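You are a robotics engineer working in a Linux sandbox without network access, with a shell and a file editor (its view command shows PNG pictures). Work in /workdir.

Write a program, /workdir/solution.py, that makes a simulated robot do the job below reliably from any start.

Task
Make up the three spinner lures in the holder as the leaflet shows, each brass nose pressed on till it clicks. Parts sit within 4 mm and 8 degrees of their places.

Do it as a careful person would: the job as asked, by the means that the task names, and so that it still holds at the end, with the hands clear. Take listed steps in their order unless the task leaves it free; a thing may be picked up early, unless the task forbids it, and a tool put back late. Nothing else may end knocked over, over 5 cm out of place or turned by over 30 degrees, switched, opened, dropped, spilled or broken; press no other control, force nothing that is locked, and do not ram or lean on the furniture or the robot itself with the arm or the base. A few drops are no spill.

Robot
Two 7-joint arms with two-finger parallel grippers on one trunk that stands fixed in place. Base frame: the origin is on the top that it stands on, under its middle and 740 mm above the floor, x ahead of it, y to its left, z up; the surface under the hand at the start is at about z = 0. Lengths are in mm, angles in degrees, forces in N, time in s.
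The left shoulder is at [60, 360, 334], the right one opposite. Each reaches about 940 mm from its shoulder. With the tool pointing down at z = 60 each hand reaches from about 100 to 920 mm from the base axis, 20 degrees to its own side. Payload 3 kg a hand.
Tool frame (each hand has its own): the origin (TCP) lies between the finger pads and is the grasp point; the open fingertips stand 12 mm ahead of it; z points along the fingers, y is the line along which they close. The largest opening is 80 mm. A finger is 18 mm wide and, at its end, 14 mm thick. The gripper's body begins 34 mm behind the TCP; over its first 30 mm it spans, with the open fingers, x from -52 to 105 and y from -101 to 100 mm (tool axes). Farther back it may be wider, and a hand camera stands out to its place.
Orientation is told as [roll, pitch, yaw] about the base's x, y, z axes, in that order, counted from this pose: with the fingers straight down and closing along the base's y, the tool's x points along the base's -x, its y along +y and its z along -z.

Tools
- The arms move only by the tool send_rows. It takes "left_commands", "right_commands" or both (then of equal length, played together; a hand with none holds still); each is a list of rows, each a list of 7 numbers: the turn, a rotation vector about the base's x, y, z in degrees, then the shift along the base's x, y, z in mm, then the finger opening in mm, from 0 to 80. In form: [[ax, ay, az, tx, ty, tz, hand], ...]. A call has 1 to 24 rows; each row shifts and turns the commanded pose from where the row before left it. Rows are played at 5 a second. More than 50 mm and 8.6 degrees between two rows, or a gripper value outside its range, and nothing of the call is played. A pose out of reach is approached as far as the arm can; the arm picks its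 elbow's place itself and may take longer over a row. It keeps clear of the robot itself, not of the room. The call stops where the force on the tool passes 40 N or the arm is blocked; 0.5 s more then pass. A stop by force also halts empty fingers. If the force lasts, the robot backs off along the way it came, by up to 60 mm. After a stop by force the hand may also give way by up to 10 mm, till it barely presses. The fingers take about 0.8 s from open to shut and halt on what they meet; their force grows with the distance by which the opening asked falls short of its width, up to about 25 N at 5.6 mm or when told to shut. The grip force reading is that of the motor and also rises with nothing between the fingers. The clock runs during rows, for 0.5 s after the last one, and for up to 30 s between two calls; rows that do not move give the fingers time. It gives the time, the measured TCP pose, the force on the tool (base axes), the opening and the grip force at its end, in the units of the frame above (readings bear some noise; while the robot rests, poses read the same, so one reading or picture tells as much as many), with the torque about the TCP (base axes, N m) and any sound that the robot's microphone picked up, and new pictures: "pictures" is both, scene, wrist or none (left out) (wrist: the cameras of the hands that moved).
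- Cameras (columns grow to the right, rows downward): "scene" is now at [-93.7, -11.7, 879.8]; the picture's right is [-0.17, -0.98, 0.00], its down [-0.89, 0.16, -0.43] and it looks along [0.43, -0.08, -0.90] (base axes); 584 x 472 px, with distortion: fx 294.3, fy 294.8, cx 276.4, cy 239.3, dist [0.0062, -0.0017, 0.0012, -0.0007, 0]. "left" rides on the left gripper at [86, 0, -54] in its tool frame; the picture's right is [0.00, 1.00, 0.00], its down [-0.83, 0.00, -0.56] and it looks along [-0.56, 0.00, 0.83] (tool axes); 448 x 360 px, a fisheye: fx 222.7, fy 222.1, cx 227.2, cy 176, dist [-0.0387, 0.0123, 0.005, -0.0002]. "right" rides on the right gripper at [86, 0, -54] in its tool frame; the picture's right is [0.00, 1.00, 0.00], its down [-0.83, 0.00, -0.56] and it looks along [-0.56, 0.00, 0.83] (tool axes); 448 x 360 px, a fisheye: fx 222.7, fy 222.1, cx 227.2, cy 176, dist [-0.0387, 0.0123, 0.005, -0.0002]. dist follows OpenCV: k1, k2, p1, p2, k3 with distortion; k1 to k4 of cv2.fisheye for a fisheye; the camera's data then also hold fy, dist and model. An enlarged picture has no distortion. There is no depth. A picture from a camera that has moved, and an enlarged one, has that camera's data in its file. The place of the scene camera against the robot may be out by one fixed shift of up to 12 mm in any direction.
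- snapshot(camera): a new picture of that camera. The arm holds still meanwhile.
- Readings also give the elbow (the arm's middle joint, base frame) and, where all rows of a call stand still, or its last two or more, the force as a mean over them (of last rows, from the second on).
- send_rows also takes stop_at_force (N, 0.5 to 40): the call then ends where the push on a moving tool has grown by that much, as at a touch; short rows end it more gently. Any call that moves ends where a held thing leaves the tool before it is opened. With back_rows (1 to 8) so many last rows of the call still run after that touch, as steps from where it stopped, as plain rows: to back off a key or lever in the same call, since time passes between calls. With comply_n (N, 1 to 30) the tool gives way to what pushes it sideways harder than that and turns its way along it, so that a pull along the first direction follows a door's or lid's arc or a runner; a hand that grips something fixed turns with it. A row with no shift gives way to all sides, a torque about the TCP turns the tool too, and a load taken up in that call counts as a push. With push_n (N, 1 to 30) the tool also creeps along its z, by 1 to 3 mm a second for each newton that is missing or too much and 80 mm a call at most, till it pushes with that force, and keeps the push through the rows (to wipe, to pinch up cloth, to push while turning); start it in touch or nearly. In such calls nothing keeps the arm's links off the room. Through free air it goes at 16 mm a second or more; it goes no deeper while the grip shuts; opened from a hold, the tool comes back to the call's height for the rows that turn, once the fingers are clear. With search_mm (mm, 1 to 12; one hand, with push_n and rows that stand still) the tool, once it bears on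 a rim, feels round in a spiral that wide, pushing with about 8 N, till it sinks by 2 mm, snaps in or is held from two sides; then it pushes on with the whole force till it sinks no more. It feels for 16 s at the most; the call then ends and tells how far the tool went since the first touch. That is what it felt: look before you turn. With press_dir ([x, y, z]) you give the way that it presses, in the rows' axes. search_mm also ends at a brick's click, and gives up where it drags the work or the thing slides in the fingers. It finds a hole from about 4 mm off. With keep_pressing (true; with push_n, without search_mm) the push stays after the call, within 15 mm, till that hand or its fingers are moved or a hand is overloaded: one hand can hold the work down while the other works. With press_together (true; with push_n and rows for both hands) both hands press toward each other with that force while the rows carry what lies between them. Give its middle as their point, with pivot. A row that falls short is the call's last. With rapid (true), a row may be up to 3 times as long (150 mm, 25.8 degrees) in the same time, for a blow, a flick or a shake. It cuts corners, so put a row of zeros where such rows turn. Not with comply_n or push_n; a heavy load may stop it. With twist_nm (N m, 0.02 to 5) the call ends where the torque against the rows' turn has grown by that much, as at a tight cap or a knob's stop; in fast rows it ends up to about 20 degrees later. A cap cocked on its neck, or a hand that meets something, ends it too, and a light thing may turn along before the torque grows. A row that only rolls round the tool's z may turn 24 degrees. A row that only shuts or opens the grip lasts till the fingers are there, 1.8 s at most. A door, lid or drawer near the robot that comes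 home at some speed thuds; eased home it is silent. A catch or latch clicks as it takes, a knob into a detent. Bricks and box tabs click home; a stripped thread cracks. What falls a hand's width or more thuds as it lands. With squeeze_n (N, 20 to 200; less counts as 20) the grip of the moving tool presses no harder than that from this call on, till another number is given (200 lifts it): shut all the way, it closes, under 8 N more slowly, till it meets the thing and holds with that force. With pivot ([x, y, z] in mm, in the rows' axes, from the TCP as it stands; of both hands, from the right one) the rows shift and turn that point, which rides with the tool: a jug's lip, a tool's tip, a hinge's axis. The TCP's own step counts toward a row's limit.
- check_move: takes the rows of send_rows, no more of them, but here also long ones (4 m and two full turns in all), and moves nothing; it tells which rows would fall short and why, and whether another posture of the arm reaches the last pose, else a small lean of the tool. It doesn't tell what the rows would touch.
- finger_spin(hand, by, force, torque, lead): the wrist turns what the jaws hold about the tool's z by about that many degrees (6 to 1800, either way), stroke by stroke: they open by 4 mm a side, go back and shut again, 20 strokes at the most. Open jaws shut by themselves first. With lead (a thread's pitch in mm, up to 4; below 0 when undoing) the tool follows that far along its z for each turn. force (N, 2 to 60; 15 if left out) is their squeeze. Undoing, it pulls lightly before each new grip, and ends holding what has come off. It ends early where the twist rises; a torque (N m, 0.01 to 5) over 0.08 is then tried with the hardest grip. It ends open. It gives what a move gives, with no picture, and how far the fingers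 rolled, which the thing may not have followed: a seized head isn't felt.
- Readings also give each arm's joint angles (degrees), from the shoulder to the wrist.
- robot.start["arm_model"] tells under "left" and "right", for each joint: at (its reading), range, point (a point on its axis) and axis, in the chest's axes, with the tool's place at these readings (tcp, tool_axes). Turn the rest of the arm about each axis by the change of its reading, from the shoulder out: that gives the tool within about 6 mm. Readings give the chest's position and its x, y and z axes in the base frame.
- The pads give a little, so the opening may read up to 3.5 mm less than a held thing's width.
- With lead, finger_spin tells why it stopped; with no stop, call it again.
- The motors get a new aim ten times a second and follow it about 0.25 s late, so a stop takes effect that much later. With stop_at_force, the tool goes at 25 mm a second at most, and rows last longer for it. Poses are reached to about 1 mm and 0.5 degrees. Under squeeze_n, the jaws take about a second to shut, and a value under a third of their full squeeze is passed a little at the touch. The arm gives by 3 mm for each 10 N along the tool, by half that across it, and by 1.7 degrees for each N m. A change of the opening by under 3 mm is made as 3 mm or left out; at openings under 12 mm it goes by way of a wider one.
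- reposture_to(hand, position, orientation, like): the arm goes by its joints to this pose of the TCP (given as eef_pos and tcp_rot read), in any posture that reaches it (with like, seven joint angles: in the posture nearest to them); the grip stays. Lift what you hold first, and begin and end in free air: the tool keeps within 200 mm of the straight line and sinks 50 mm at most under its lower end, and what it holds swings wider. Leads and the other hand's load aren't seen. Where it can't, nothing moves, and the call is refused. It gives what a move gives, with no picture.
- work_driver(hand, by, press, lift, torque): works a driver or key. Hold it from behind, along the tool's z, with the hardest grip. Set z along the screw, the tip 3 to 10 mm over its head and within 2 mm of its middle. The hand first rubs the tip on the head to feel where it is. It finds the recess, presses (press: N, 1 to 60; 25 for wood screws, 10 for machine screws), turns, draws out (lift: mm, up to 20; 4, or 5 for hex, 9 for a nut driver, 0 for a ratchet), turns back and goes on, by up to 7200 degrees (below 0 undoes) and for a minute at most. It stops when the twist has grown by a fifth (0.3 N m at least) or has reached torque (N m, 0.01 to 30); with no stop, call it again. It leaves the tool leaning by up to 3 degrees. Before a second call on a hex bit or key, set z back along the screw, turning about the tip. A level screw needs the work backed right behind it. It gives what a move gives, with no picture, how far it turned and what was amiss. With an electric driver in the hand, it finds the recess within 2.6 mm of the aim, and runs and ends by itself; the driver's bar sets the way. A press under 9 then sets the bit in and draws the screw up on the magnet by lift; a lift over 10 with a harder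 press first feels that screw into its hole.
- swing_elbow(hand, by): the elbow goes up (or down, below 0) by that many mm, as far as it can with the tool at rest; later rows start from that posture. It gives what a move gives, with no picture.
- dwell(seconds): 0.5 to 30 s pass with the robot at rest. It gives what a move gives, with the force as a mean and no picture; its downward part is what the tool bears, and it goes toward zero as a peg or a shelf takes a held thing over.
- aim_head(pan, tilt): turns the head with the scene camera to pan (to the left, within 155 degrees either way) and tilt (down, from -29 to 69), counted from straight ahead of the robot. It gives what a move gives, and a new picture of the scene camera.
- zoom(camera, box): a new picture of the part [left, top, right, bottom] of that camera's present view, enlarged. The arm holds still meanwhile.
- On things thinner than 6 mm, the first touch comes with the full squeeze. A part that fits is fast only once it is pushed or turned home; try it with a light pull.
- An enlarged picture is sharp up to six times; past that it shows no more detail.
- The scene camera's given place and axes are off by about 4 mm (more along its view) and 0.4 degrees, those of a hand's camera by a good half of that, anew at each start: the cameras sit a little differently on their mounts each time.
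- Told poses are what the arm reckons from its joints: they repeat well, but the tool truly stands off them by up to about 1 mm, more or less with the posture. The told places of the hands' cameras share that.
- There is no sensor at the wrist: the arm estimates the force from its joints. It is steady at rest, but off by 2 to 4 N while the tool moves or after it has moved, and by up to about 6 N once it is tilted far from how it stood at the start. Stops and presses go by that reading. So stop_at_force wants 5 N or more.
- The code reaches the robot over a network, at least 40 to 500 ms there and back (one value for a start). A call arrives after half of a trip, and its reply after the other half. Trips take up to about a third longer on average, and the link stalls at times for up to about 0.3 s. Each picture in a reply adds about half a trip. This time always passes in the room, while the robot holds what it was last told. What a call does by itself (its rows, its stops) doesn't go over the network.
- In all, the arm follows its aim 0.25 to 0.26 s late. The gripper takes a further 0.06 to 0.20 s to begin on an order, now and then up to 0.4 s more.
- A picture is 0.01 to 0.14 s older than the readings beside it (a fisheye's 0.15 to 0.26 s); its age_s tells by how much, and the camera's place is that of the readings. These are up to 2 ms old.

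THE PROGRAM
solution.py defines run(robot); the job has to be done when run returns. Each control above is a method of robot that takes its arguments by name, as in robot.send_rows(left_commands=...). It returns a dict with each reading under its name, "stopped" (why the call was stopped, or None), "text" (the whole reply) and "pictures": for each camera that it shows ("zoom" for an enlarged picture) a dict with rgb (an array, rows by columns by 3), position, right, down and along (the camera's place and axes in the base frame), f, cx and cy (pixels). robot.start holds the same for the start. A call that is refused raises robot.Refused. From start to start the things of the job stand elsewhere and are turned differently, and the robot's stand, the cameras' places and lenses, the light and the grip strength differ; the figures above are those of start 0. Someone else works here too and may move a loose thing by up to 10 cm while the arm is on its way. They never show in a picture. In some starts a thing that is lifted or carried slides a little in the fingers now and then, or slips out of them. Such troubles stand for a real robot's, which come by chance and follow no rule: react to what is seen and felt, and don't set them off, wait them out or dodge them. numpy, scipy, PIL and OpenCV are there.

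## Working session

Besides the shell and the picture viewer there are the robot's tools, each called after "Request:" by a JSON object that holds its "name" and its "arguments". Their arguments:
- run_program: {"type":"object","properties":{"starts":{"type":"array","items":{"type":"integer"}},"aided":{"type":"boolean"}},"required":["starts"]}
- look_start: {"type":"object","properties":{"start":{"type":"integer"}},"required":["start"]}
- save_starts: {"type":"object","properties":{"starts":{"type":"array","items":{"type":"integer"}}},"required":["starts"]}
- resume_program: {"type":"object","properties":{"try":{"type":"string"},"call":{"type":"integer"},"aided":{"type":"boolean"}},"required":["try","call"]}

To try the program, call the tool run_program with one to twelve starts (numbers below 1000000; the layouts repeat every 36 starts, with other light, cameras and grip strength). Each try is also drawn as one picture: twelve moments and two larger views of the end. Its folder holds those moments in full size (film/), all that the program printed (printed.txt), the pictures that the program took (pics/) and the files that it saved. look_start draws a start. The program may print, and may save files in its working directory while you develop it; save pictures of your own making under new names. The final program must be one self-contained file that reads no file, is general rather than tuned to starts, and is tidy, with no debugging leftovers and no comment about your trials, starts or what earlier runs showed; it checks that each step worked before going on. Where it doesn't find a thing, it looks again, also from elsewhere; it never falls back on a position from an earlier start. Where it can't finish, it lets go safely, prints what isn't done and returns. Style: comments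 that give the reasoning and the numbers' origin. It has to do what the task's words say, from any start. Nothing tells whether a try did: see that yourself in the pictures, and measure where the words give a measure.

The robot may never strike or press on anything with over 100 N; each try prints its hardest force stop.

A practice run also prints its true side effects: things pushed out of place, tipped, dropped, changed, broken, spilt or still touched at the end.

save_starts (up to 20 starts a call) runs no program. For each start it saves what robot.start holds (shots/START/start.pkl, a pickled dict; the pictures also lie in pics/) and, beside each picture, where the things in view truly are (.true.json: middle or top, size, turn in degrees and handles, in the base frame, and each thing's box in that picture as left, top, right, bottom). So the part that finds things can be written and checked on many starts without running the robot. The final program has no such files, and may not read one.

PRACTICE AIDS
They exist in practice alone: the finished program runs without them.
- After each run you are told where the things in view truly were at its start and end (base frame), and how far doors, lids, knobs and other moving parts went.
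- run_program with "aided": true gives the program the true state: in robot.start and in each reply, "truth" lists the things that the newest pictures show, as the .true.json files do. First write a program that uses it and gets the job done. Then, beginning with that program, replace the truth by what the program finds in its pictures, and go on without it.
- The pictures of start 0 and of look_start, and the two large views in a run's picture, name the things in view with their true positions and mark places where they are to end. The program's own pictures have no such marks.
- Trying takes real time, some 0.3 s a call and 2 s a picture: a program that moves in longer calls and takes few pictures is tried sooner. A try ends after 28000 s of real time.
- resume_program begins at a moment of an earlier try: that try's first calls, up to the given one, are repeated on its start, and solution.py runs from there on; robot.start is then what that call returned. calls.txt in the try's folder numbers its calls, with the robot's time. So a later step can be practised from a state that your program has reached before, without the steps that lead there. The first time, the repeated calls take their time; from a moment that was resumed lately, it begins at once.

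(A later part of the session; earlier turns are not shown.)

Request:
{"name": "run_program", "arguments": {"starts": [20,21,22,23,24]}}

```text
start 20: the program ran to its end; ended at 1396 s after 861 calls; force stops 0; side effects: none; picture: runs/050_start20/film.png
truly, at the start (base frame, mm): yellow lure body middle [454.0, -166.0, 49.0], turned -50.0 degrees; big red bead middle [422.0, -340.0, 7.0], turned -170.0 degrees; gold propeller middle [180.0, 13.0, 17.0], turned -60.0 degrees; small black bead middle [430.0, -57.0, 6.0], turned 71.0 degrees; green lure body middle [387.0, -86.0, 49.0], turned -50.0 degrees; silver propeller middle [496.0, -55.0, 5.0], turned 147.0 degrees; small white bead middle [701.0, -313.0, 6.0], turned -92.0 degrees; blue lure body middle [421.0, -126.0, 49.0], turned -50.0 degrees; big pink bead middle [299.0, -132.0, 7.0], turned 20.0 degrees; gold propeller middle [229.0, 116.0, 5.0], turned 93.0 degrees; small yellow bead middle [267.0, -185.0, 6.0], turned 132.0 degrees; brass nose middle [630.0, -223.0, 7.0], turned -85.0 degrees; brass nose middle [271.0, -268.0, 7.0], turned -88.0 degrees; brass nose middle [623.0, -432.0, 7.0], turned 87.0 degrees; leaflet middle [673.0, -30.0, 133.0], turned -45.0 degrees; bead board middle [548.0, -350.0, 9.0], turned -45.0 degrees
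truly, at the end (base frame, mm): yellow lure body middle [304.0, -177.0, 51.0], turned -64.0 degrees; big red bead middle [304.0, -177.0, 53.0], turned -107.0 degrees; small black bead middle [304.0, -177.0, 76.0], turned 177.0 degrees; green lure body middle [347.0, -220.0, 51.0], turned -63.0 degrees; silver propeller middle [347.0, -220.0, 65.0], turned -49.0 degrees; small white bead middle [347.0, -220.0, 76.0], turned 13.0 degrees; blue lure body middle [389.0, -261.0, 51.0], turned 65.0 degrees; big pink bead middle [389.0, -261.0, 53.0], turned -39.0 degrees; gold propeller middle [389.0, -260.0, 65.0], turned -45.0 degrees; small yellow bead middle [389.0, -261.0, 76.0], turned -79.0 degrees; brass nose middle [389.0, -261.0, 96.0], turned 135.0 degrees; brass nose middle [347.0, -220.0, 96.0], turned 133.0 degrees
moving the yellow small bead to where there is more room
moving the brass nose to where there is more room
moving the orange big bead to where there is more room
yellow lure: yellow body in place
green lure: green body in place
blue lure: blue body in place
yellow lure: red big bead in place
green lure: orange big bead in place
blue lure: pink big bead in place
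yellow lure: gold propeller in place
green lure: silver propeller in place
blue lure: gold propeller in place
yellow lure: black small bead in place
green lure: white small bead in place
blue lure: yellow small bead in place
yellow lure: brass nose in place
green lure: brass nose in place
blue lure: brass nose in place
The yellow lure is done.
The green lure is done.
The blue lure is done.

start 21: the program ran to its end; ended at 2338 s after 1169 calls; force stops 0; side effects: none; picture: runs/050_start21/film.png
truly, at the start (base frame, mm): yellow lure body middle [392.0, 113.0, 49.0], turned -138.0 degrees; big red bead middle [272.0, 115.0, 7.0], turned -157.0 degrees; gold propeller middle [695.0, 452.0, 5.0], turned -149.0 degrees; small black bead middle [330.0, 303.0, 6.0], turned -5.0 degrees; green lure body middle [469.0, 182.0, 49.0], turned -138.0 degrees; big orange bead middle [562.0, 253.0, 8.0], turned 96.0 degrees; silver propeller middle [127.0, 109.0, 5.0], turned -117.0 degrees; blue lure body middle [431.0, 148.0, 49.0], turned -138.0 degrees; big pink bead middle [112.0, -64.0, 7.0], turned -94.0 degrees; gold propeller middle [482.0, 442.0, 5.0], turned 9.0 degrees; small yellow bead middle [367.0, 344.0, 6.0], turned 176.0 degrees; brass nose middle [274.0, -75.0, 7.0], turned 147.0 degrees; brass nose middle [518.0, 220.0, 7.0], turned -118.0 degrees; brass nose middle [122.0, 28.0, 7.0], turned 13.0 degrees; leaflet middle [579.0, 9.0, 133.0], turned -145.0 degrees; bead board middle [548.0, 350.0, 9.0], turned -135.0 degrees
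truly, at the end (base frame, mm): yellow lure body middle [388.0, 262.0, 51.0], turned 119.0 degrees; big red bead middle [389.0, 262.0, 53.0], turned 8.0 degrees; gold propeller middle [389.0, 262.0, 65.0], turned -134.0 degrees; small black bead middle [389.0, 261.0, 76.0], turned -125.0 degrees; green lure body middle [346.0, 219.0, 51.0], turned -122.0 degrees; big orange bead middle [345.0, 220.0, 53.0], turned -159.0 degrees; blue lure body middle [304.0, 177.0, 51.0], turned 101.0 degrees; gold propeller middle [304.0, 177.0, 65.0], turned -135.0 degrees; small yellow bead middle [305.0, 177.0, 76.0], turned 69.0 degrees; brass nose middle [388.0, 262.0, 96.0], turned -134.0 degrees; brass nose middle [122.0, 28.0, 7.0], turned 13.0 degrees
moving the pink big bead to where there is more room
no arm finds a way there
moving the pink big bead to where there is more room
the brass nose is out of the hands' reach
yellow lure: yellow body in place
green lure: green body in place
blue lure: blue body in place
yellow lure: red big bead in place
green lure: orange big bead in place
blue lure: pink big bead in place
yellow lure: gold propeller in place
green lure: silver propeller in place
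blue lure: gold propeller in place
yellow lure: black small bead in place
green lure: white small bead in place
blue lure: yellow small bead in place
yellow lure: brass nose in place
green lure: brass nose in place
no room to take the brass nose
no room to take the brass nose
no room to take the brass nose
the brass nose is nowhere to be seen
The yellow lure is done.
The green lure is done.
The blue lure is not done: the brass nose is nowhere to be seen.

start 22: the program ran to its end; ended at 1431 s after 866 calls; force stops 0; side effects: none; picture: runs/050_start22/film.png
truly, at the start (base frame, mm): yellow lure body middle [381.0, 111.0, 49.0], turned -146.0 degrees; big red bead middle [286.0, 248.0, 7.0], turned -154.0 degrees; gold propeller middle [582.0, 515.0, 5.0], turned 23.0 degrees; small black bead middle [212.0, 193.0, 6.0], turned 6.0 degrees; green lure body middle [467.0, 168.0, 49.0], turned -146.0 degrees; big orange bead middle [448.0, 439.0, 7.0], turned -36.0 degrees; silver propeller middle [330.0, -63.0, 5.0], turned -148.0 degrees; small white bead middle [334.0, 64.0, 6.0], turned -178.0 degrees; blue lure body middle [424.0, 139.0, 49.0], turned -146.0 degrees; big pink bead middle [136.0, 4.0, 19.0], turned -154.0 degrees; gold propeller middle [712.0, 399.0, 5.0], turned 76.0 degrees; small yellow bead middle [360.0, 415.0, 6.0], turned -61.0 degrees; brass nose middle [113.0, -36.0, 11.0], turned -166.0 degrees; brass nose middle [661.0, 300.0, 7.0], turned 18.0 degrees; brass nose middle [336.0, 7.0, 7.0], turned 82.0 degrees; leaflet middle [613.0, -11.0, 133.0], turned -138.0 degrees
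truly, at the end (base frame, mm): yellow lure body middle [389.0, 261.0, 51.0], turned -27.0 degrees; big red bead middle [389.0, 261.0, 53.0], turned 175.0 degrees; gold propeller middle [305.0, 177.0, 65.0], turned -135.0 degrees; small black bead middle [389.0, 261.0, 76.0], turned -128.0 degrees; green lure body middle [346.0, 219.0, 51.0], turned -131.0 degrees; big orange bead middle [346.0, 219.0, 53.0], turned -97.0 degrees; silver propeller middle [346.0, 219.0, 65.0], turned -135.0 degrees; small white bead middle [346.0, 219.0, 76.0], turned 166.0 degrees; blue lure body middle [304.0, 177.0, 51.0], turned 93.0 degrees; big pink bead middle [304.0, 177.0, 53.0], turned -38.0 degrees; gold propeller middle [389.0, 261.0, 65.0], turned 45.0 degrees; small yellow bead middle [304.0, 177.0, 76.0], turned -164.0 degrees; brass nose middle [389.0, 261.0, 96.0], turned -137.0 degrees; brass nose middle [346.0, 219.0, 96.0], turned 46.0 degrees; brass nose middle [304.0, 177.0, 96.0], turned 45.0 degrees
moving the red big bead to where there is more room
moving the pink big bead to where there is more room
the brass nose is out of the hands' reach
moving the brass nose to where there is more room
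yellow lure: yellow body in place
green lure: green body in place
blue lure: blue body in place
yellow lure: red big bead in place
green lure: orange big bead in place
blue lure: pink big bead in place
yellow lure: gold propeller in place
green lure: silver propeller in place
blue lure: gold propeller in place
yellow lure: black small bead in place
green lure: white small bead in place
blue lure: yellow small bead in place
yellow lure: brass nose in place
green lure: brass nose in place
blue lure: brass nose in place
The yellow lure is done.
The green lure is done.
The blue lure is done.

start 23: the program ran to its end; ended at 1544 s after 921 calls; force stops 0; side effects: none; picture: runs/050_start23/film.png
truly, at the start (base frame, mm): yellow lure body middle [470.0, -183.0, 49.0], turned -48.0 degrees; big red bead middle [438.0, -260.0, 7.0], turned -156.0 degrees; gold propeller middle [78.0, -180.0, 5.0], turned 84.0 degrees; small black bead middle [387.0, -323.0, 6.0], turned 5.0 degrees; green lure body middle [400.0, -106.0, 49.0], turned -48.0 degrees; big orange bead middle [397.0, -11.0, 7.0], turned -179.0 degrees; silver propeller middle [623.0, -259.0, 5.0], turned 91.0 degrees; small white bead middle [494.0, -108.0, 6.0], turned 94.0 degrees; blue lure body middle [435.0, -144.0, 49.0], turned -48.0 degrees; big pink bead middle [514.0, -149.0, 7.0], turned 153.0 degrees; gold propeller middle [368.0, 165.0, 5.0], turned 161.0 degrees; small yellow bead middle [425.0, 28.0, 6.0], turned 168.0 degrees; brass nose middle [418.0, -201.0, 7.0], turned 140.0 degrees; brass nose middle [308.0, -269.0, 7.0], turned -10.0 degrees; brass nose middle [515.0, -445.0, 7.0], turned 115.0 degrees; leaflet middle [636.0, 9.0, 133.0], turned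 -44.0 degrees
truly, at the end (base frame, mm): yellow lure body middle [304.0, -177.0, 51.0], turned -61.0 degrees; big red bead middle [303.0, -176.0, 53.0], turned -94.0 degrees; small black bead middle [303.0, -176.0, 76.0], turned 125.0 degrees; green lure body middle [346.0, -219.0, 51.0], turned -62.0 degrees; big orange bead middle [346.0, -219.0, 53.0], turned -70.0 degrees; silver propeller middle [346.0, -220.0, 65.0], turned 136.0 degrees; small white bead middle [346.0, -219.0, 76.0], turned -157.0 degrees; blue lure body middle [389.0, -262.0, 51.0], turned -62.0 degrees; big pink bead middle [389.0, -263.0, 53.0], turned -99.0 degrees; gold propeller middle [389.0, -262.0, 65.0], turned -45.0 degrees; small yellow bead middle [388.0, -262.0, 76.0], turned -90.0 degrees; brass nose middle [346.0, -219.0, 96.0], turned -45.0 degrees; brass nose middle [304.0, -177.0, 96.0], turned -42.0 degrees; brass nose middle [389.0, -262.0, 96.0], turned 136.0 degrees
moving the brass nose to where there is more room
the left arm fell short
moving the brass nose to where there is more room
yellow lure: yellow body in place
green lure: green body in place
blue lure: blue body in place
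yellow lure: red big bead in place
green lure: orange big bead in place
blue lure: pink big bead in place
yellow lure: gold propeller in place
green lure: silver propeller in place
blue lure: gold propeller in place
yellow lure: black small bead in place
green lure: white small bead in place
blue lure: yellow small bead in place
yellow lure: brass nose in place
green lure: brass nose in place
blue lure: brass nose in place
The yellow lure is done.
The green lure is done.
The blue lure is done.

start 24: the program ran to its end; ended at 1590 s after 913 calls; force stops 0; side effects: none; picture: runs/050_start24/film.png
truly, at the start (base frame, mm): yellow lure body middle [359.0, 53.0, 49.0], turned -134.0 degrees; big red bead middle [370.0, 159.0, 7.0], turned 52.0 degrees; gold propeller middle [501.0, 105.0, 5.0], turned -86.0 degrees; small black bead middle [514.0, 481.0, 6.0], turned -123.0 degrees; green lure body middle [432.0, 128.0, 49.0], turned -134.0 degrees; big orange bead middle [482.0, 56.0, 7.0], turned 139.0 degrees; silver propeller middle [318.0, 91.0, 5.0], turned 59.0 degrees; small white bead middle [110.0, 156.0, 6.0], turned -53.0 degrees; blue lure body middle [395.0, 91.0, 49.0], turned -134.0 degrees; big pink bead middle [456.0, 188.0, 7.0], turned -167.0 degrees; gold propeller middle [542.0, 171.0, 5.0], turned 134.0 degrees; small yellow bead middle [584.0, 231.0, 6.0], turned 177.0 degrees; brass nose middle [214.0, 161.0, 7.0], turned 25.0 degrees; brass nose middle [633.0, 232.0, 7.0], turned -41.0 degrees; brass nose middle [347.0, -9.0, 7.0], turned 141.0 degrees; leaflet middle [588.0, -26.0, 133.0], turned -135.0 degrees
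truly, at the end (base frame, mm): yellow lure body middle [354.0, 227.0, 51.0], turned -120.0 degrees; big red bead middle [354.0, 228.0, 53.0], turned 66.0 degrees; gold propeller middle [269.0, 142.0, 65.0], turned -135.0 degrees; green lure body middle [310.0, 184.0, 51.0], turned -120.0 degrees; big orange bead middle [310.0, 184.0, 53.0], turned 34.0 degrees; silver propeller middle [311.0, 184.0, 65.0], turned -134.0 degrees; small white bead middle [310.0, 185.0, 76.0], turned -96.0 degrees; blue lure body middle [269.0, 141.0, 51.0], turned -120.0 degrees; big pink bead middle [268.0, 141.0, 53.0], turned 17.0 degrees; gold propeller middle [354.0, 227.0, 65.0], turned 45.0 degrees; small yellow bead middle [268.0, 141.0, 76.0], turned 72.0 degrees; brass nose middle [354.0, 227.0, 96.0], turned -137.0 degrees; brass nose middle [310.0, 184.0, 96.0], turned -135.0 degrees; brass nose middle [269.0, 141.0, 96.0], turned 47.0 degrees
moving the brass nose to where there is more room
yellow lure: yellow body in place
green lure: green body in place
blue lure: blue body in place
yellow lure: red big bead in place
green lure: orange big bead in place
blue lure: pink big bead in place
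yellow lure: gold propeller in place
green lure: silver propeller in place
blue lure: gold propeller in place
yellow lure: black small bead in place
green lure: white small bead in place
blue lure: yellow small bead in place
yellow lure: brass nose in place
green lure: brass nose in place
blue lure: brass nose in place
The yellow lure is done.
The green lure is done.
The blue lure is done.
```

```bash
cd /workdir; ls; ls runs | tail -8; cat runs/050_start21/printed.txt | head -60; wc -l src/*.py
```

```text
an1.py
an2.py
cam.py
dev
ex
ik_a.py
mk.sh
mont.py
pics
runs
shots
solution.py
src
st2.py
start0
stat1.py
tl.py
tl2.py
v
048_start376
049_start372
049_start377
050_start20
050_start21
050_start22
050_start23
050_start24
moving the pink big bead to where there is more room
no arm finds a way there
moving the pink big bead to where there is more room
the brass nose is out of the hands' reach
yellow lure: yellow body in place
green lure: green body in place
blue lure: blue body in place
yellow lure: red big bead in place
green lure: orange big bead in place
blue lure: pink big bead in place
yellow lure: gold propeller in place
green lure: silver propeller in place
blue lure: gold propeller in place
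yellow lure: black small bead in place
green lure: white small bead in place
blue lure: yellow small bead in place
yellow lure: brass nose in place
green lure: brass nose in place
no room to take the brass nose
no room to take the brass nose
no room to take the brass nose
the brass nose is nowhere to be seen
The yellow lure is done.
The green lure is done.
The blue lure is not done: the brass nose is nowhere to be seen.
    36 src/a_head.py
    93 src/b_geom.py
   111 src/c_room.py
   308 src/d_arm.py
   231 src/e_fit.py
    65 src/f_things.py
   219 src/g_bench.py
   145 src/h_know.py
   346 src/i_scout.py
   330 src/j_plan.py
   546 src/k_job.py
  2430 total
```

```bash
cd /workdir; ls runs/050_start21 runs/050_start21/film; ls runs/050_start21/pics | wc -l; cat src/j_plan.py
```

```text
runs/050_start21:
calls.txt
film
film.png
pics
printed.txt
solution.py

runs/050_start21/film:
00_0s.png
01_53s.png
02_125s.png
03_209s.png
04_361s.png
05_566s.png
06_864s.png
07_1063s.png
08_1312s.png
09_1556s.png
10_1928s.png
11_2338s.png
600
# ---------------------------------------------------------------------------------------------
# Planning grips
# ---------------------------------------------------------------------------------------------

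YAWS = np.arange(0, 360, 15.0)
LIFT = 40.0   # a grip is come down on from this high: enough to draw a body from the rack
HOVER = 12.0  # a part's height over the wire or the hole while both are measured
FACET = 5.2   # a nose rolls by this much at a time, and drops back from less
AGAIN = 100   # the cost of having to handle a part once more

# Pads that reach over a part's core meet its sides at less than 25 degrees, and do not squirt it out.
CORES = {BODY: lathed(*((z, 2.8 * (z < 40)) for z in range(8, 88, 10))),
         NOSE: lathed((2, 2.6), (12, 2.6)), PROPELLER: lathed((1, 2.2), (9, 2.2)),
         BIG_BEAD: lathed((2.5, 3.2), (11.5, 3.2)), SMALL_BEAD: lathed((1.7, 2.6), (9.3, 2.6))}


@dataclass(eq=False)
class Grip:
    held: Fit     # the part in the tool frame
    tilt: float
    opening: float
    width: float  # of the part between the pads
    cost: float
    pose: Pose = None  # in which the part is taken

    @property
    def load(self):
        return [np.c_[self.held.points, np.full(len(self.held.points), 2.0)]]

    @property
    def release(self):
        """The opening to let go with. A narrower one may leave the part wedged between the pads."""
        return max(self.opening, self.width + 12)

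    def tool_pose(self, part):
        axes = part.axes @ self.held.axes.T
        return part.place - axes @ self.held.place, axes

    def taking(self, part):
        return self.opening, *self.tool_pose(part), LIFT, self.cost

    @cached_property
    def likeness(self):
        """Equal for grips that hold the part alike, whichever side they come from."""
        held = self.held
        spin = np.abs(held.axes[1, :2]) * (held.shape in (PROPELLER, NOSE))
        return self.release, *np.round(np.r_[held.place / 20, held.axes[:, 2], spin], 1)


def finger_reach(tilt):
    """Height of the TCP at which the fingers' lowest corner is 1.5 above the ground."""
    return 1.5 + 12 * np.cos(np.radians(tilt)) + 9 * abs(np.sin(np.radians(tilt)))


def stands(part):
    return part.tilt < (20 if part.shape is BODY else 1)


def ready(part):
    """Whether a part can be threaded from where it is. A body is long enough to be turned up in the air."""
    return stands(part) or part.shape is BODY


def holds(part, rough):
    """Ways to take a part: (point between the pads, yaw of the hand, width, cost).

    For threading it is held by its sides alone. If `rough`, any pinch will do that shifts it.
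    """
    def closing(point, direction, width, cost):
        return [(point, yaw_of(direction) + side, width, cost) for side in (90, -90)]

    shape, bore = part.shape, part.axes[:, 2]
    if not (rough or ready(part)):
        return []
    if shape is PROPELLER:
        # By the hub's sides, its ends or the blades' tips, whichever lie about level.
        ways = [way for k, width, cost in ((1, 10.8, 0), (2, 10, 15), (0, 42.6, 35))[:3 if rough else 1]
                if abs(part.axes[2, k]) < 0.6 for way in closing(part.middle, part.axes[:, k], width, cost)]
    else:
        # A lying nose is taken near its shoulder, so that its foot stands out beyond the fingers.
        height, width = {BODY: (68, 2.1), NOSE: (7 if stands(part) else 11.5, 12.7), BIG_BEAD: (7, 15.6), SMALL_BEAD: (5.5, 12.8)}[shape]
        point, length = part.place + height * bore, shape.points[:, 2].max()
        if part.tilt < 1 and shape is NOSE:
            # It has eight flats, the first at 22.5 degrees from its eye. Taken by two of them, it squares itself.
            return [(point, yaw_of(part.axes[:, 0]) + 22.5 + yaw, width, 20 * bool(yaw % 45)) for yaw in YAWS]
        if part.tilt < 1:
            return [(point, yaw, width, 0) for yaw in YAWS]
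        ways = closing(point, np.cross(UP, bore), width, 0)
        if rough and shape is BODY:
            for height, width in ((10, 13.8), (25, 13.8), (54, 2.1), (80, 2.1)):
                ways += closing(part.place + height * bore, np.cross(UP, bore), width, 10)
        elif rough and abs(bore[2]) < 0.45:
            ways += closing(part.place + length / 2 * bore, bore, length, 15)
    if rough and shape is not BODY:
        # Taken askew, a part turns square to the pads or stays caught between its corners.
        for yaw in yaw_of(part.axes[:, 0] if shape is PROPELLER else bore) + YAWS:
            width = 2 * np.abs((part.points - part.middle) @ heading(yaw + 90)).max()
            ways.append((part.middle, yaw, width, 50 + 0.6 * width))
    return ways


def grips(part, rough, tilts=None, play=6, shift=0, rise=0, only=None):
    """The grips on a part for threading it or, if `rough`, for shifting it.

    `play` is left beside the part; the fingers are moved by `shift` along their pads and up by
    `rise`. `only` picks some out by their numbers.
    """
    ground, found = max(part.points[:, 2].min(), 0), []
    if tilts is None:
        tilts = (-30, -24, -12, 0, 12, 24, 36, 45, 50) if rough else (-24, -12, 0, 12, 24) if stands(part) else (45, 50)
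    ways = list(itertools.product(holds(part, rough), tilts))
    for (point, yaw, width, cost), tilt in ways if only is None else [ways[k] for k in only]:
        z = max(point[2], ground + finger_reach(tilt))
        # The pads' lowest corner is to stay under a part that lies low.
        back = max(12 * np.sin(np.radians(tilt)) - 9 * np.cos(np.radians(tilt)), 0) * (z > point[2])
        held = part.seen_from(at_height(point, z + rise) + (back + shift) * heading(yaw), tool_axes(yaw, tilt))
        # How far the pads, 18 wide and ending 12 ahead of the TCP, reach over the part's core.
        x, _, z = (held.place + CORES[part.shape] @ held.axes.T).T
        depth = np.minimum(9 - np.abs(x), 12 - z).max()
        cost += 0.3 * abs(tilt) + 3 * (6 - play) + 1.5 * abs(shift) + (2 + 0.1 * abs(tilt)) * rise + 8 * max(4 - depth, 0)
        # The fingers hide a body that points away from the camera by more than 27 degrees.
        unseen = part.shape is BODY and stands(part) and held.axes[0, 2] > 0.45
        found.append(Grip(held, tilt, max(width + 2 * play, 13), width, np.inf if depth < 0.9 or unseen else cost))
    return found


def rated(arm, obstacles, moves):
    """A Pose for each (opening, place, axes, rise, extra cost). Equal poses are rated once."""
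    if not moves:
        return []
    openings, places, axes, rises, extras = map(np.array, zip(*moves))
    keys = np.round(np.c_[openings, places, 30 * axes.reshape(-1, 9), rises] + 0.123)
    _, first, same = np.unique(keys, axis=0, return_index=True, return_inverse=True)
    poses = arm.rate(obstacles, places[first], axes[first], openings[first], rises[first])
    return [replace(poses[k], place=place, axes=own_axes, cost=poses[k].cost + extra)
            for k, place, own_axes, extra in zip(same.ravel(), places, axes, extras)]


def takings(arm, part, obstacles, rough, tilts=None):
    """The grips that the arm can take on the part where it is, best first."""
    # Where the usual grip is tight, narrower and shifted ones are tried; for shifting a part also
    # shallow ones that pass over the holder's lugs or its bolts.
    variants = [(6, 0, 0), (3, 0, 0), (3, 4, 0), (3, -4, 0)]
    variants += [(2, shift, rise) for rise in (0, 3.8, 6.3) for shift in (0, 3.5, -3.5, 7, -7)] if rough else []
    found, tight = [], range(len(grips(part, rough, tilts)))
    for variant in variants:
        options = [(k, grip) for k, grip in zip(tight, grips(part, rough, tilts, *variant, only=tight)) if np.isfinite(grip.cost)]
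        poses = rated(arm, obstacles, [grip.taking(part) for _, grip in options])
        found += [replace(grip, pose=pose) for (_, grip), pose in zip(options, poses) if np.isfinite(pose.cost)]
        tight = sorted(set(tight) - {k for (k, _), pose in zip(options, poses) if pose.room >= 4})
    if found:
        # Nothing else may lie between the fingers.
        shut = hand_balls(*map(np.array, zip(*((grip.pose.place, grip.pose.axes, min(grip.width, 11)) for grip in found))))
        found = itertools.compress(found, clearance(obstacles, *shut) > 0)
    return sorted(found, key=lambda grip: grip.pose.price)


def distinct(grips):
    """Of grips that hold the part alike, only the first."""
    return list({grip.likeness: grip for grip in list(grips)[::-1]}.values())


def threadings(arm, grips, lure, holder, obstacles):
    """The ways to let go of the part on the lure, as pairs of a grip and a pose."""
    chosen, moves = [], []
    for grip in distinct(grips):
        shape, seat = grip.held.shape, SEAT[grip.held.shape]
        entry = HOLDER_TOP if shape is BODY else WIRE_TIP
        # The leaflet draws blades and eyes in line with the holder.
        for yaw in yaw_of(holder.axes[:, 0]) + np.array([0, 180]) if shape in (PROPELLER, NOSE) else YAWS:
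            place, axes = grip.tool_pose(Fit(shape, at_height(lure.hole, seat), turn(yaw * UP)))
            # Beads and propellers slide down by themselves. The palm is 34 behind the TCP and has
            # to stay above the wire's tip.
            least = max(WIRE_TIP - 28 - place[2], 1)
            for drop in [0] if shape in (BODY, NOSE) else [least, least + 10]:
                chosen.append(grip)
                moves.append((grip.release, place + drop * UP, axes, entry + HOVER - seat - drop, drop))
    return [(grip, pose) for grip, pose in zip(chosen, rated(arm, obstacles, moves)) if np.isfinite(pose.cost)]


def landed(part, ground=0):
    """How a part comes to rest when let go. A body tips at 9 degrees, the others past 33."""
    if part.shape not in (NOSE, BODY) and part.tilt > 90:
        part = part.turned(180 * part.axes[:, 0])
    pitch = 0 if part.tilt < (3 if part.shape is BODY else 23) else 90
    part = part.turned((part.tilt - pitch) * unit(np.cross(part.axes[:, 2], UP)))
    return replace(part, place=part.place + (ground - part.points[:, 2].min()) * UP)


def set_downs(grip):
    """Tilts at which the part can be put down: (tilt, the TCP's place from the spot at yaw 0, cost)."""
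    held = grip.held
    bore = held.axes[:, 2] * (1 if held.shape in (NOSE, BODY) else -np.sign(held.axes[2, 2]))
    upright, options = np.degrees(np.arctan2(bore[0], -bore[2])), []
    # Past -30 the camera would meet the bench, past 50 the back of the hand.
    standing = {round(np.clip(upright, *span)) for span in ((-50 if held.shape is BODY else -30, 50), (-24, 45), (-12, 24))}
    # What cannot be stood up is laid down much as it lay.
    lying = {grip.tilt, grip.tilt - np.clip(grip.tilt, -24, 24)}
    for tilt in standing | lying:
        carried = held.carried(np.zeros(3), tool_axes(0, tilt))
        resting = 0.3 - carried.points[:, 2].min()
        drop = max(finger_reach(tilt) - resting, 0)
        if stands(landed(carried)):
            options.append((tilt, at_height(-carried.middle, resting + drop), 1.2 * abs(tilt - upright) + 3 * drop))
        elif tilt in lying:
            options.append((tilt, at_height(-carried.middle, resting + drop), AGAIN + 3 * drop))
    return options


def least_set_down(grip):
    return min(cost for _, _, cost in set_downs(grip))


def roominess(obstacles, places):
    """For each place on the bench or a board: 1 if a hand can take a part there from any side, 0 in an obstacle."""
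    def wanted(obstacle):
        # Tall things are in the way of the palm and the camera, low ones of the fingers alone.
        rise = obstacle.top - places[:, 2]
        return np.select([rise > 33, rise > 8, rise > 1], [145, 60, 35], np.nan)

    return np.fmin.reduce([np.ones(len(places))] + [beside(obstacle, places) / wanted(obstacle) for obstacle in obstacles])


@dataclass(eq=False)
class Shove:
    """A part that leaves no room for a grip is pushed out sideways, or rolled out from above."""
    pose: Pose          # into which the hand comes down
    stroke: np.ndarray  # the places where the hand begins and ends its stroke
    shift: np.ndarray   # of the part
    from_above: bool = False


def slides_freely(part, obstacles, path):
    """How far along a row of shifts a part gets. It may slide along what it touches, but not into it."""
    free = np.ones(len(path), bool)
    for thing in obstacles:
        points = part.points[(part.points[:, 2] < thing.top - 1) & (part.points[:, 2] > thing.bottom - 20)]
        if len(points) and beside(thing, part.middle) < 120:
            gaps = beside(thing, points + path[:, None]).min(axis=1)
            free &= np.minimum.accumulate(gaps) >= min(gaps[0] - 1, 1)
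    return free


def escapes(part, obstacles, obstacles_then, toward):
    """For each way that a part is free to slide: the shift that gains it the most room, and its cost."""
    ground, lengths = part.points[:, 2].min(), np.arange(0, 91, 6.0)
    for yaw in YAWS:
        shifts = np.outer(lengths, heading(yaw))
        costs = 120 * (1 - roominess(obstacles_then, at_height(part.middle, ground) + shifts))
        costs += 0.3 * lengths - 0.3 * shifts @ unit(at_height(toward - part.middle, 0))
        costs[(lengths < 24) | ~slides_freely(part, obstacles, shifts)] = np.inf
        if np.isfinite(costs.min()):
            yield shifts[costs.argmin()], costs.min()


def shoves(arm, part, obstacles, obstacles_then, paddle=None):
    """The arm's ways to push a part to where there will be more room, with their prices.

    It pushes with the side of its shut fingertips or, to reach in under something, with a body
    that it holds nearly level in the grip `paddle`.
    """
    # The tilts come with a cost, for a part soon slides off an edge that slopes.
    if paddle:
        pusher = paddle.held.place + lathed((0, 4), *((z, 6.9) for z in np.arange(3.5, 40, 4))) @ paddle.held.axes.T
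        tilts = [(90 + paddle.tilt - slope, 2 * slope) for slope in (7, 12, 17, 21) if slope >= 40 + paddle.tilt]
        shares = np.linspace(-0.7, 0.7, 15)
    else:
        pusher = box_skin((-9, 9), (-14, 14), (0, 12), 3, 0)[:, :3]
        tilts = [(tilt, 0.5 * abs(tilt)) for tilt in (-24, 0, 24, 45)]
        shares = (0, -0.35, 0.35, -0.6, 0.6, -0.8, 0.8)
    ground, moves, shifts = max(part.points[:, 2].min(), 0), [], []
    for (shift, cost), side, (tilt, more) in itertools.product(escapes(part, obstacles, obstacles_then, arm.hub), (90, -90), tilts):
        way, axes = unit(shift), tool_axes(yaw_of(shift) + side, tilt)
        across, points = np.cross(UP, way), pusher @ axes.T
        lowest = points[:, 2].min()
        edge = points[points[:, 2] < lowest + 7] @ across
        # The pusher passes 2 above the ground, and meets the part with its middle if there is room.
        meeting = at_height(part.middle, ground + 2 - lowest) + way * (((part.points - part.middle) @ way).min() - (points @ way).max())
        for share in shares:
            place = meeting - across * (edge.max() + edge.min() + share * np.ptp(edge)) / 2
            moves.append((0, place, axes, LIFT, cost + more + 60 * share ** 2))
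            shifts.append(shift)
    low = [thing for thing in obstacles if thing.bottom < ground + 30]
    strokes = []
    for pose, shift in sorted(zip(rated(arm, obstacles, moves), shifts), key=lambda pair: pair[0].price)[:300]:
        # Only the ends of the stroke have to be free from above, so it may begin further back or out.
        back, out = -unit(shift), np.cross(pose.axes[:, 1], UP)
        for run_up, inset in ((4, 0), (25, 0), (50, 0), (4, 45)) if np.isfinite(pose.cost) else ():
            turning = pose.place + run_up * back
            places = np.vstack([np.linspace(turning + inset * out, turning, 3), np.linspace(turning, pose.place + shift, 10)[1:]])
            points = places[:, None] + pusher @ pose.axes.T
            if min(clearance(low, points, 0).min(), clearance(obstacles, points[[0, -1]], 0).min() - 2.5) > 0.5:
                strokes.append((pose, shift, places))
                break
    stages = rated(arm, obstacles, [(0, place, pose.axes, LIFT, 0) for pose, _, places in strokes for place in places])
    return [(pose.price + 0.5 * max(stage.price for stage in stages[12 * k:12 * k + 12]), Shove(stages[12 * k], places[[2, -1]], shift))
            for k, (pose, shift, places) in enumerate(strokes)]


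def rolls(arm, part, obstacles):
    """The arm's ways to roll a lying part away from a wall under its shut fingertips, with their prices."""
    if part.shape is PROPELLER or part.tilt < (85 if part.shape is BODY else 45):
        return []
    bore = part.axes[:, 2]
    crown = at_height(part.place + (18 if part.shape is BODY else 6.5) * bore, part.points[:, 2].max())
    walls = [thing for thing in obstacles if thing.top > crown[2] - 3 > thing.bottom]
    moves, shifts = [], []
    for way in unit(np.cross(UP, bore)) * [[1], [-1]]:
        path = np.outer(np.arange(0, 3.1 * FACET, FACET / 4), way)
        path = path[slides_freely(part, obstacles, path)][::4]
        gains = np.min([beside(wall, part.middle + path) for wall in walls], axis=0)
        # The fingertips' end measures 18 by 28. The part falls behind under it by as much as it moves.
        for (side, half), aside in itertools.product(((0, 9), (90, 14), (180, 9), (270, 14)), (0, -5, 5)):
            for behind in np.arange(4.5, 2 * half - 3):
                last = min(int((behind + 1) / FACET), len(path) - 1)
                if gains[last] > gains[0] + 2:
                    moves.append((0, crown + (half - behind) * way + aside * bore + 11 * UP, tool_axes(yaw_of(way) + side),
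                                  LIFT, 35 + 80 / (gains[last] - gains[0]) + abs(aside)))
                    shifts.append(path[last])
    plans = sorted(zip(rated(arm, obstacles, moves), shifts), key=lambda plan: plan[0].price)[:40]
    ends = rated(arm, obstacles, [(0, pose.place + 2 * shift, pose.axes, LIFT, 0) for pose, shift in plans])
    return [(pose.price, Shove(pose, np.array([pose.place, end.place]), shift, from_above=True))
            for (pose, shift), end in zip(plans, ends) if np.isfinite(end.cost)]


def best(plans):
    """The cheapest of pairs of a price and a plan."""
    return min([(np.inf, None), *plans], key=lambda plan: plan[0])
```

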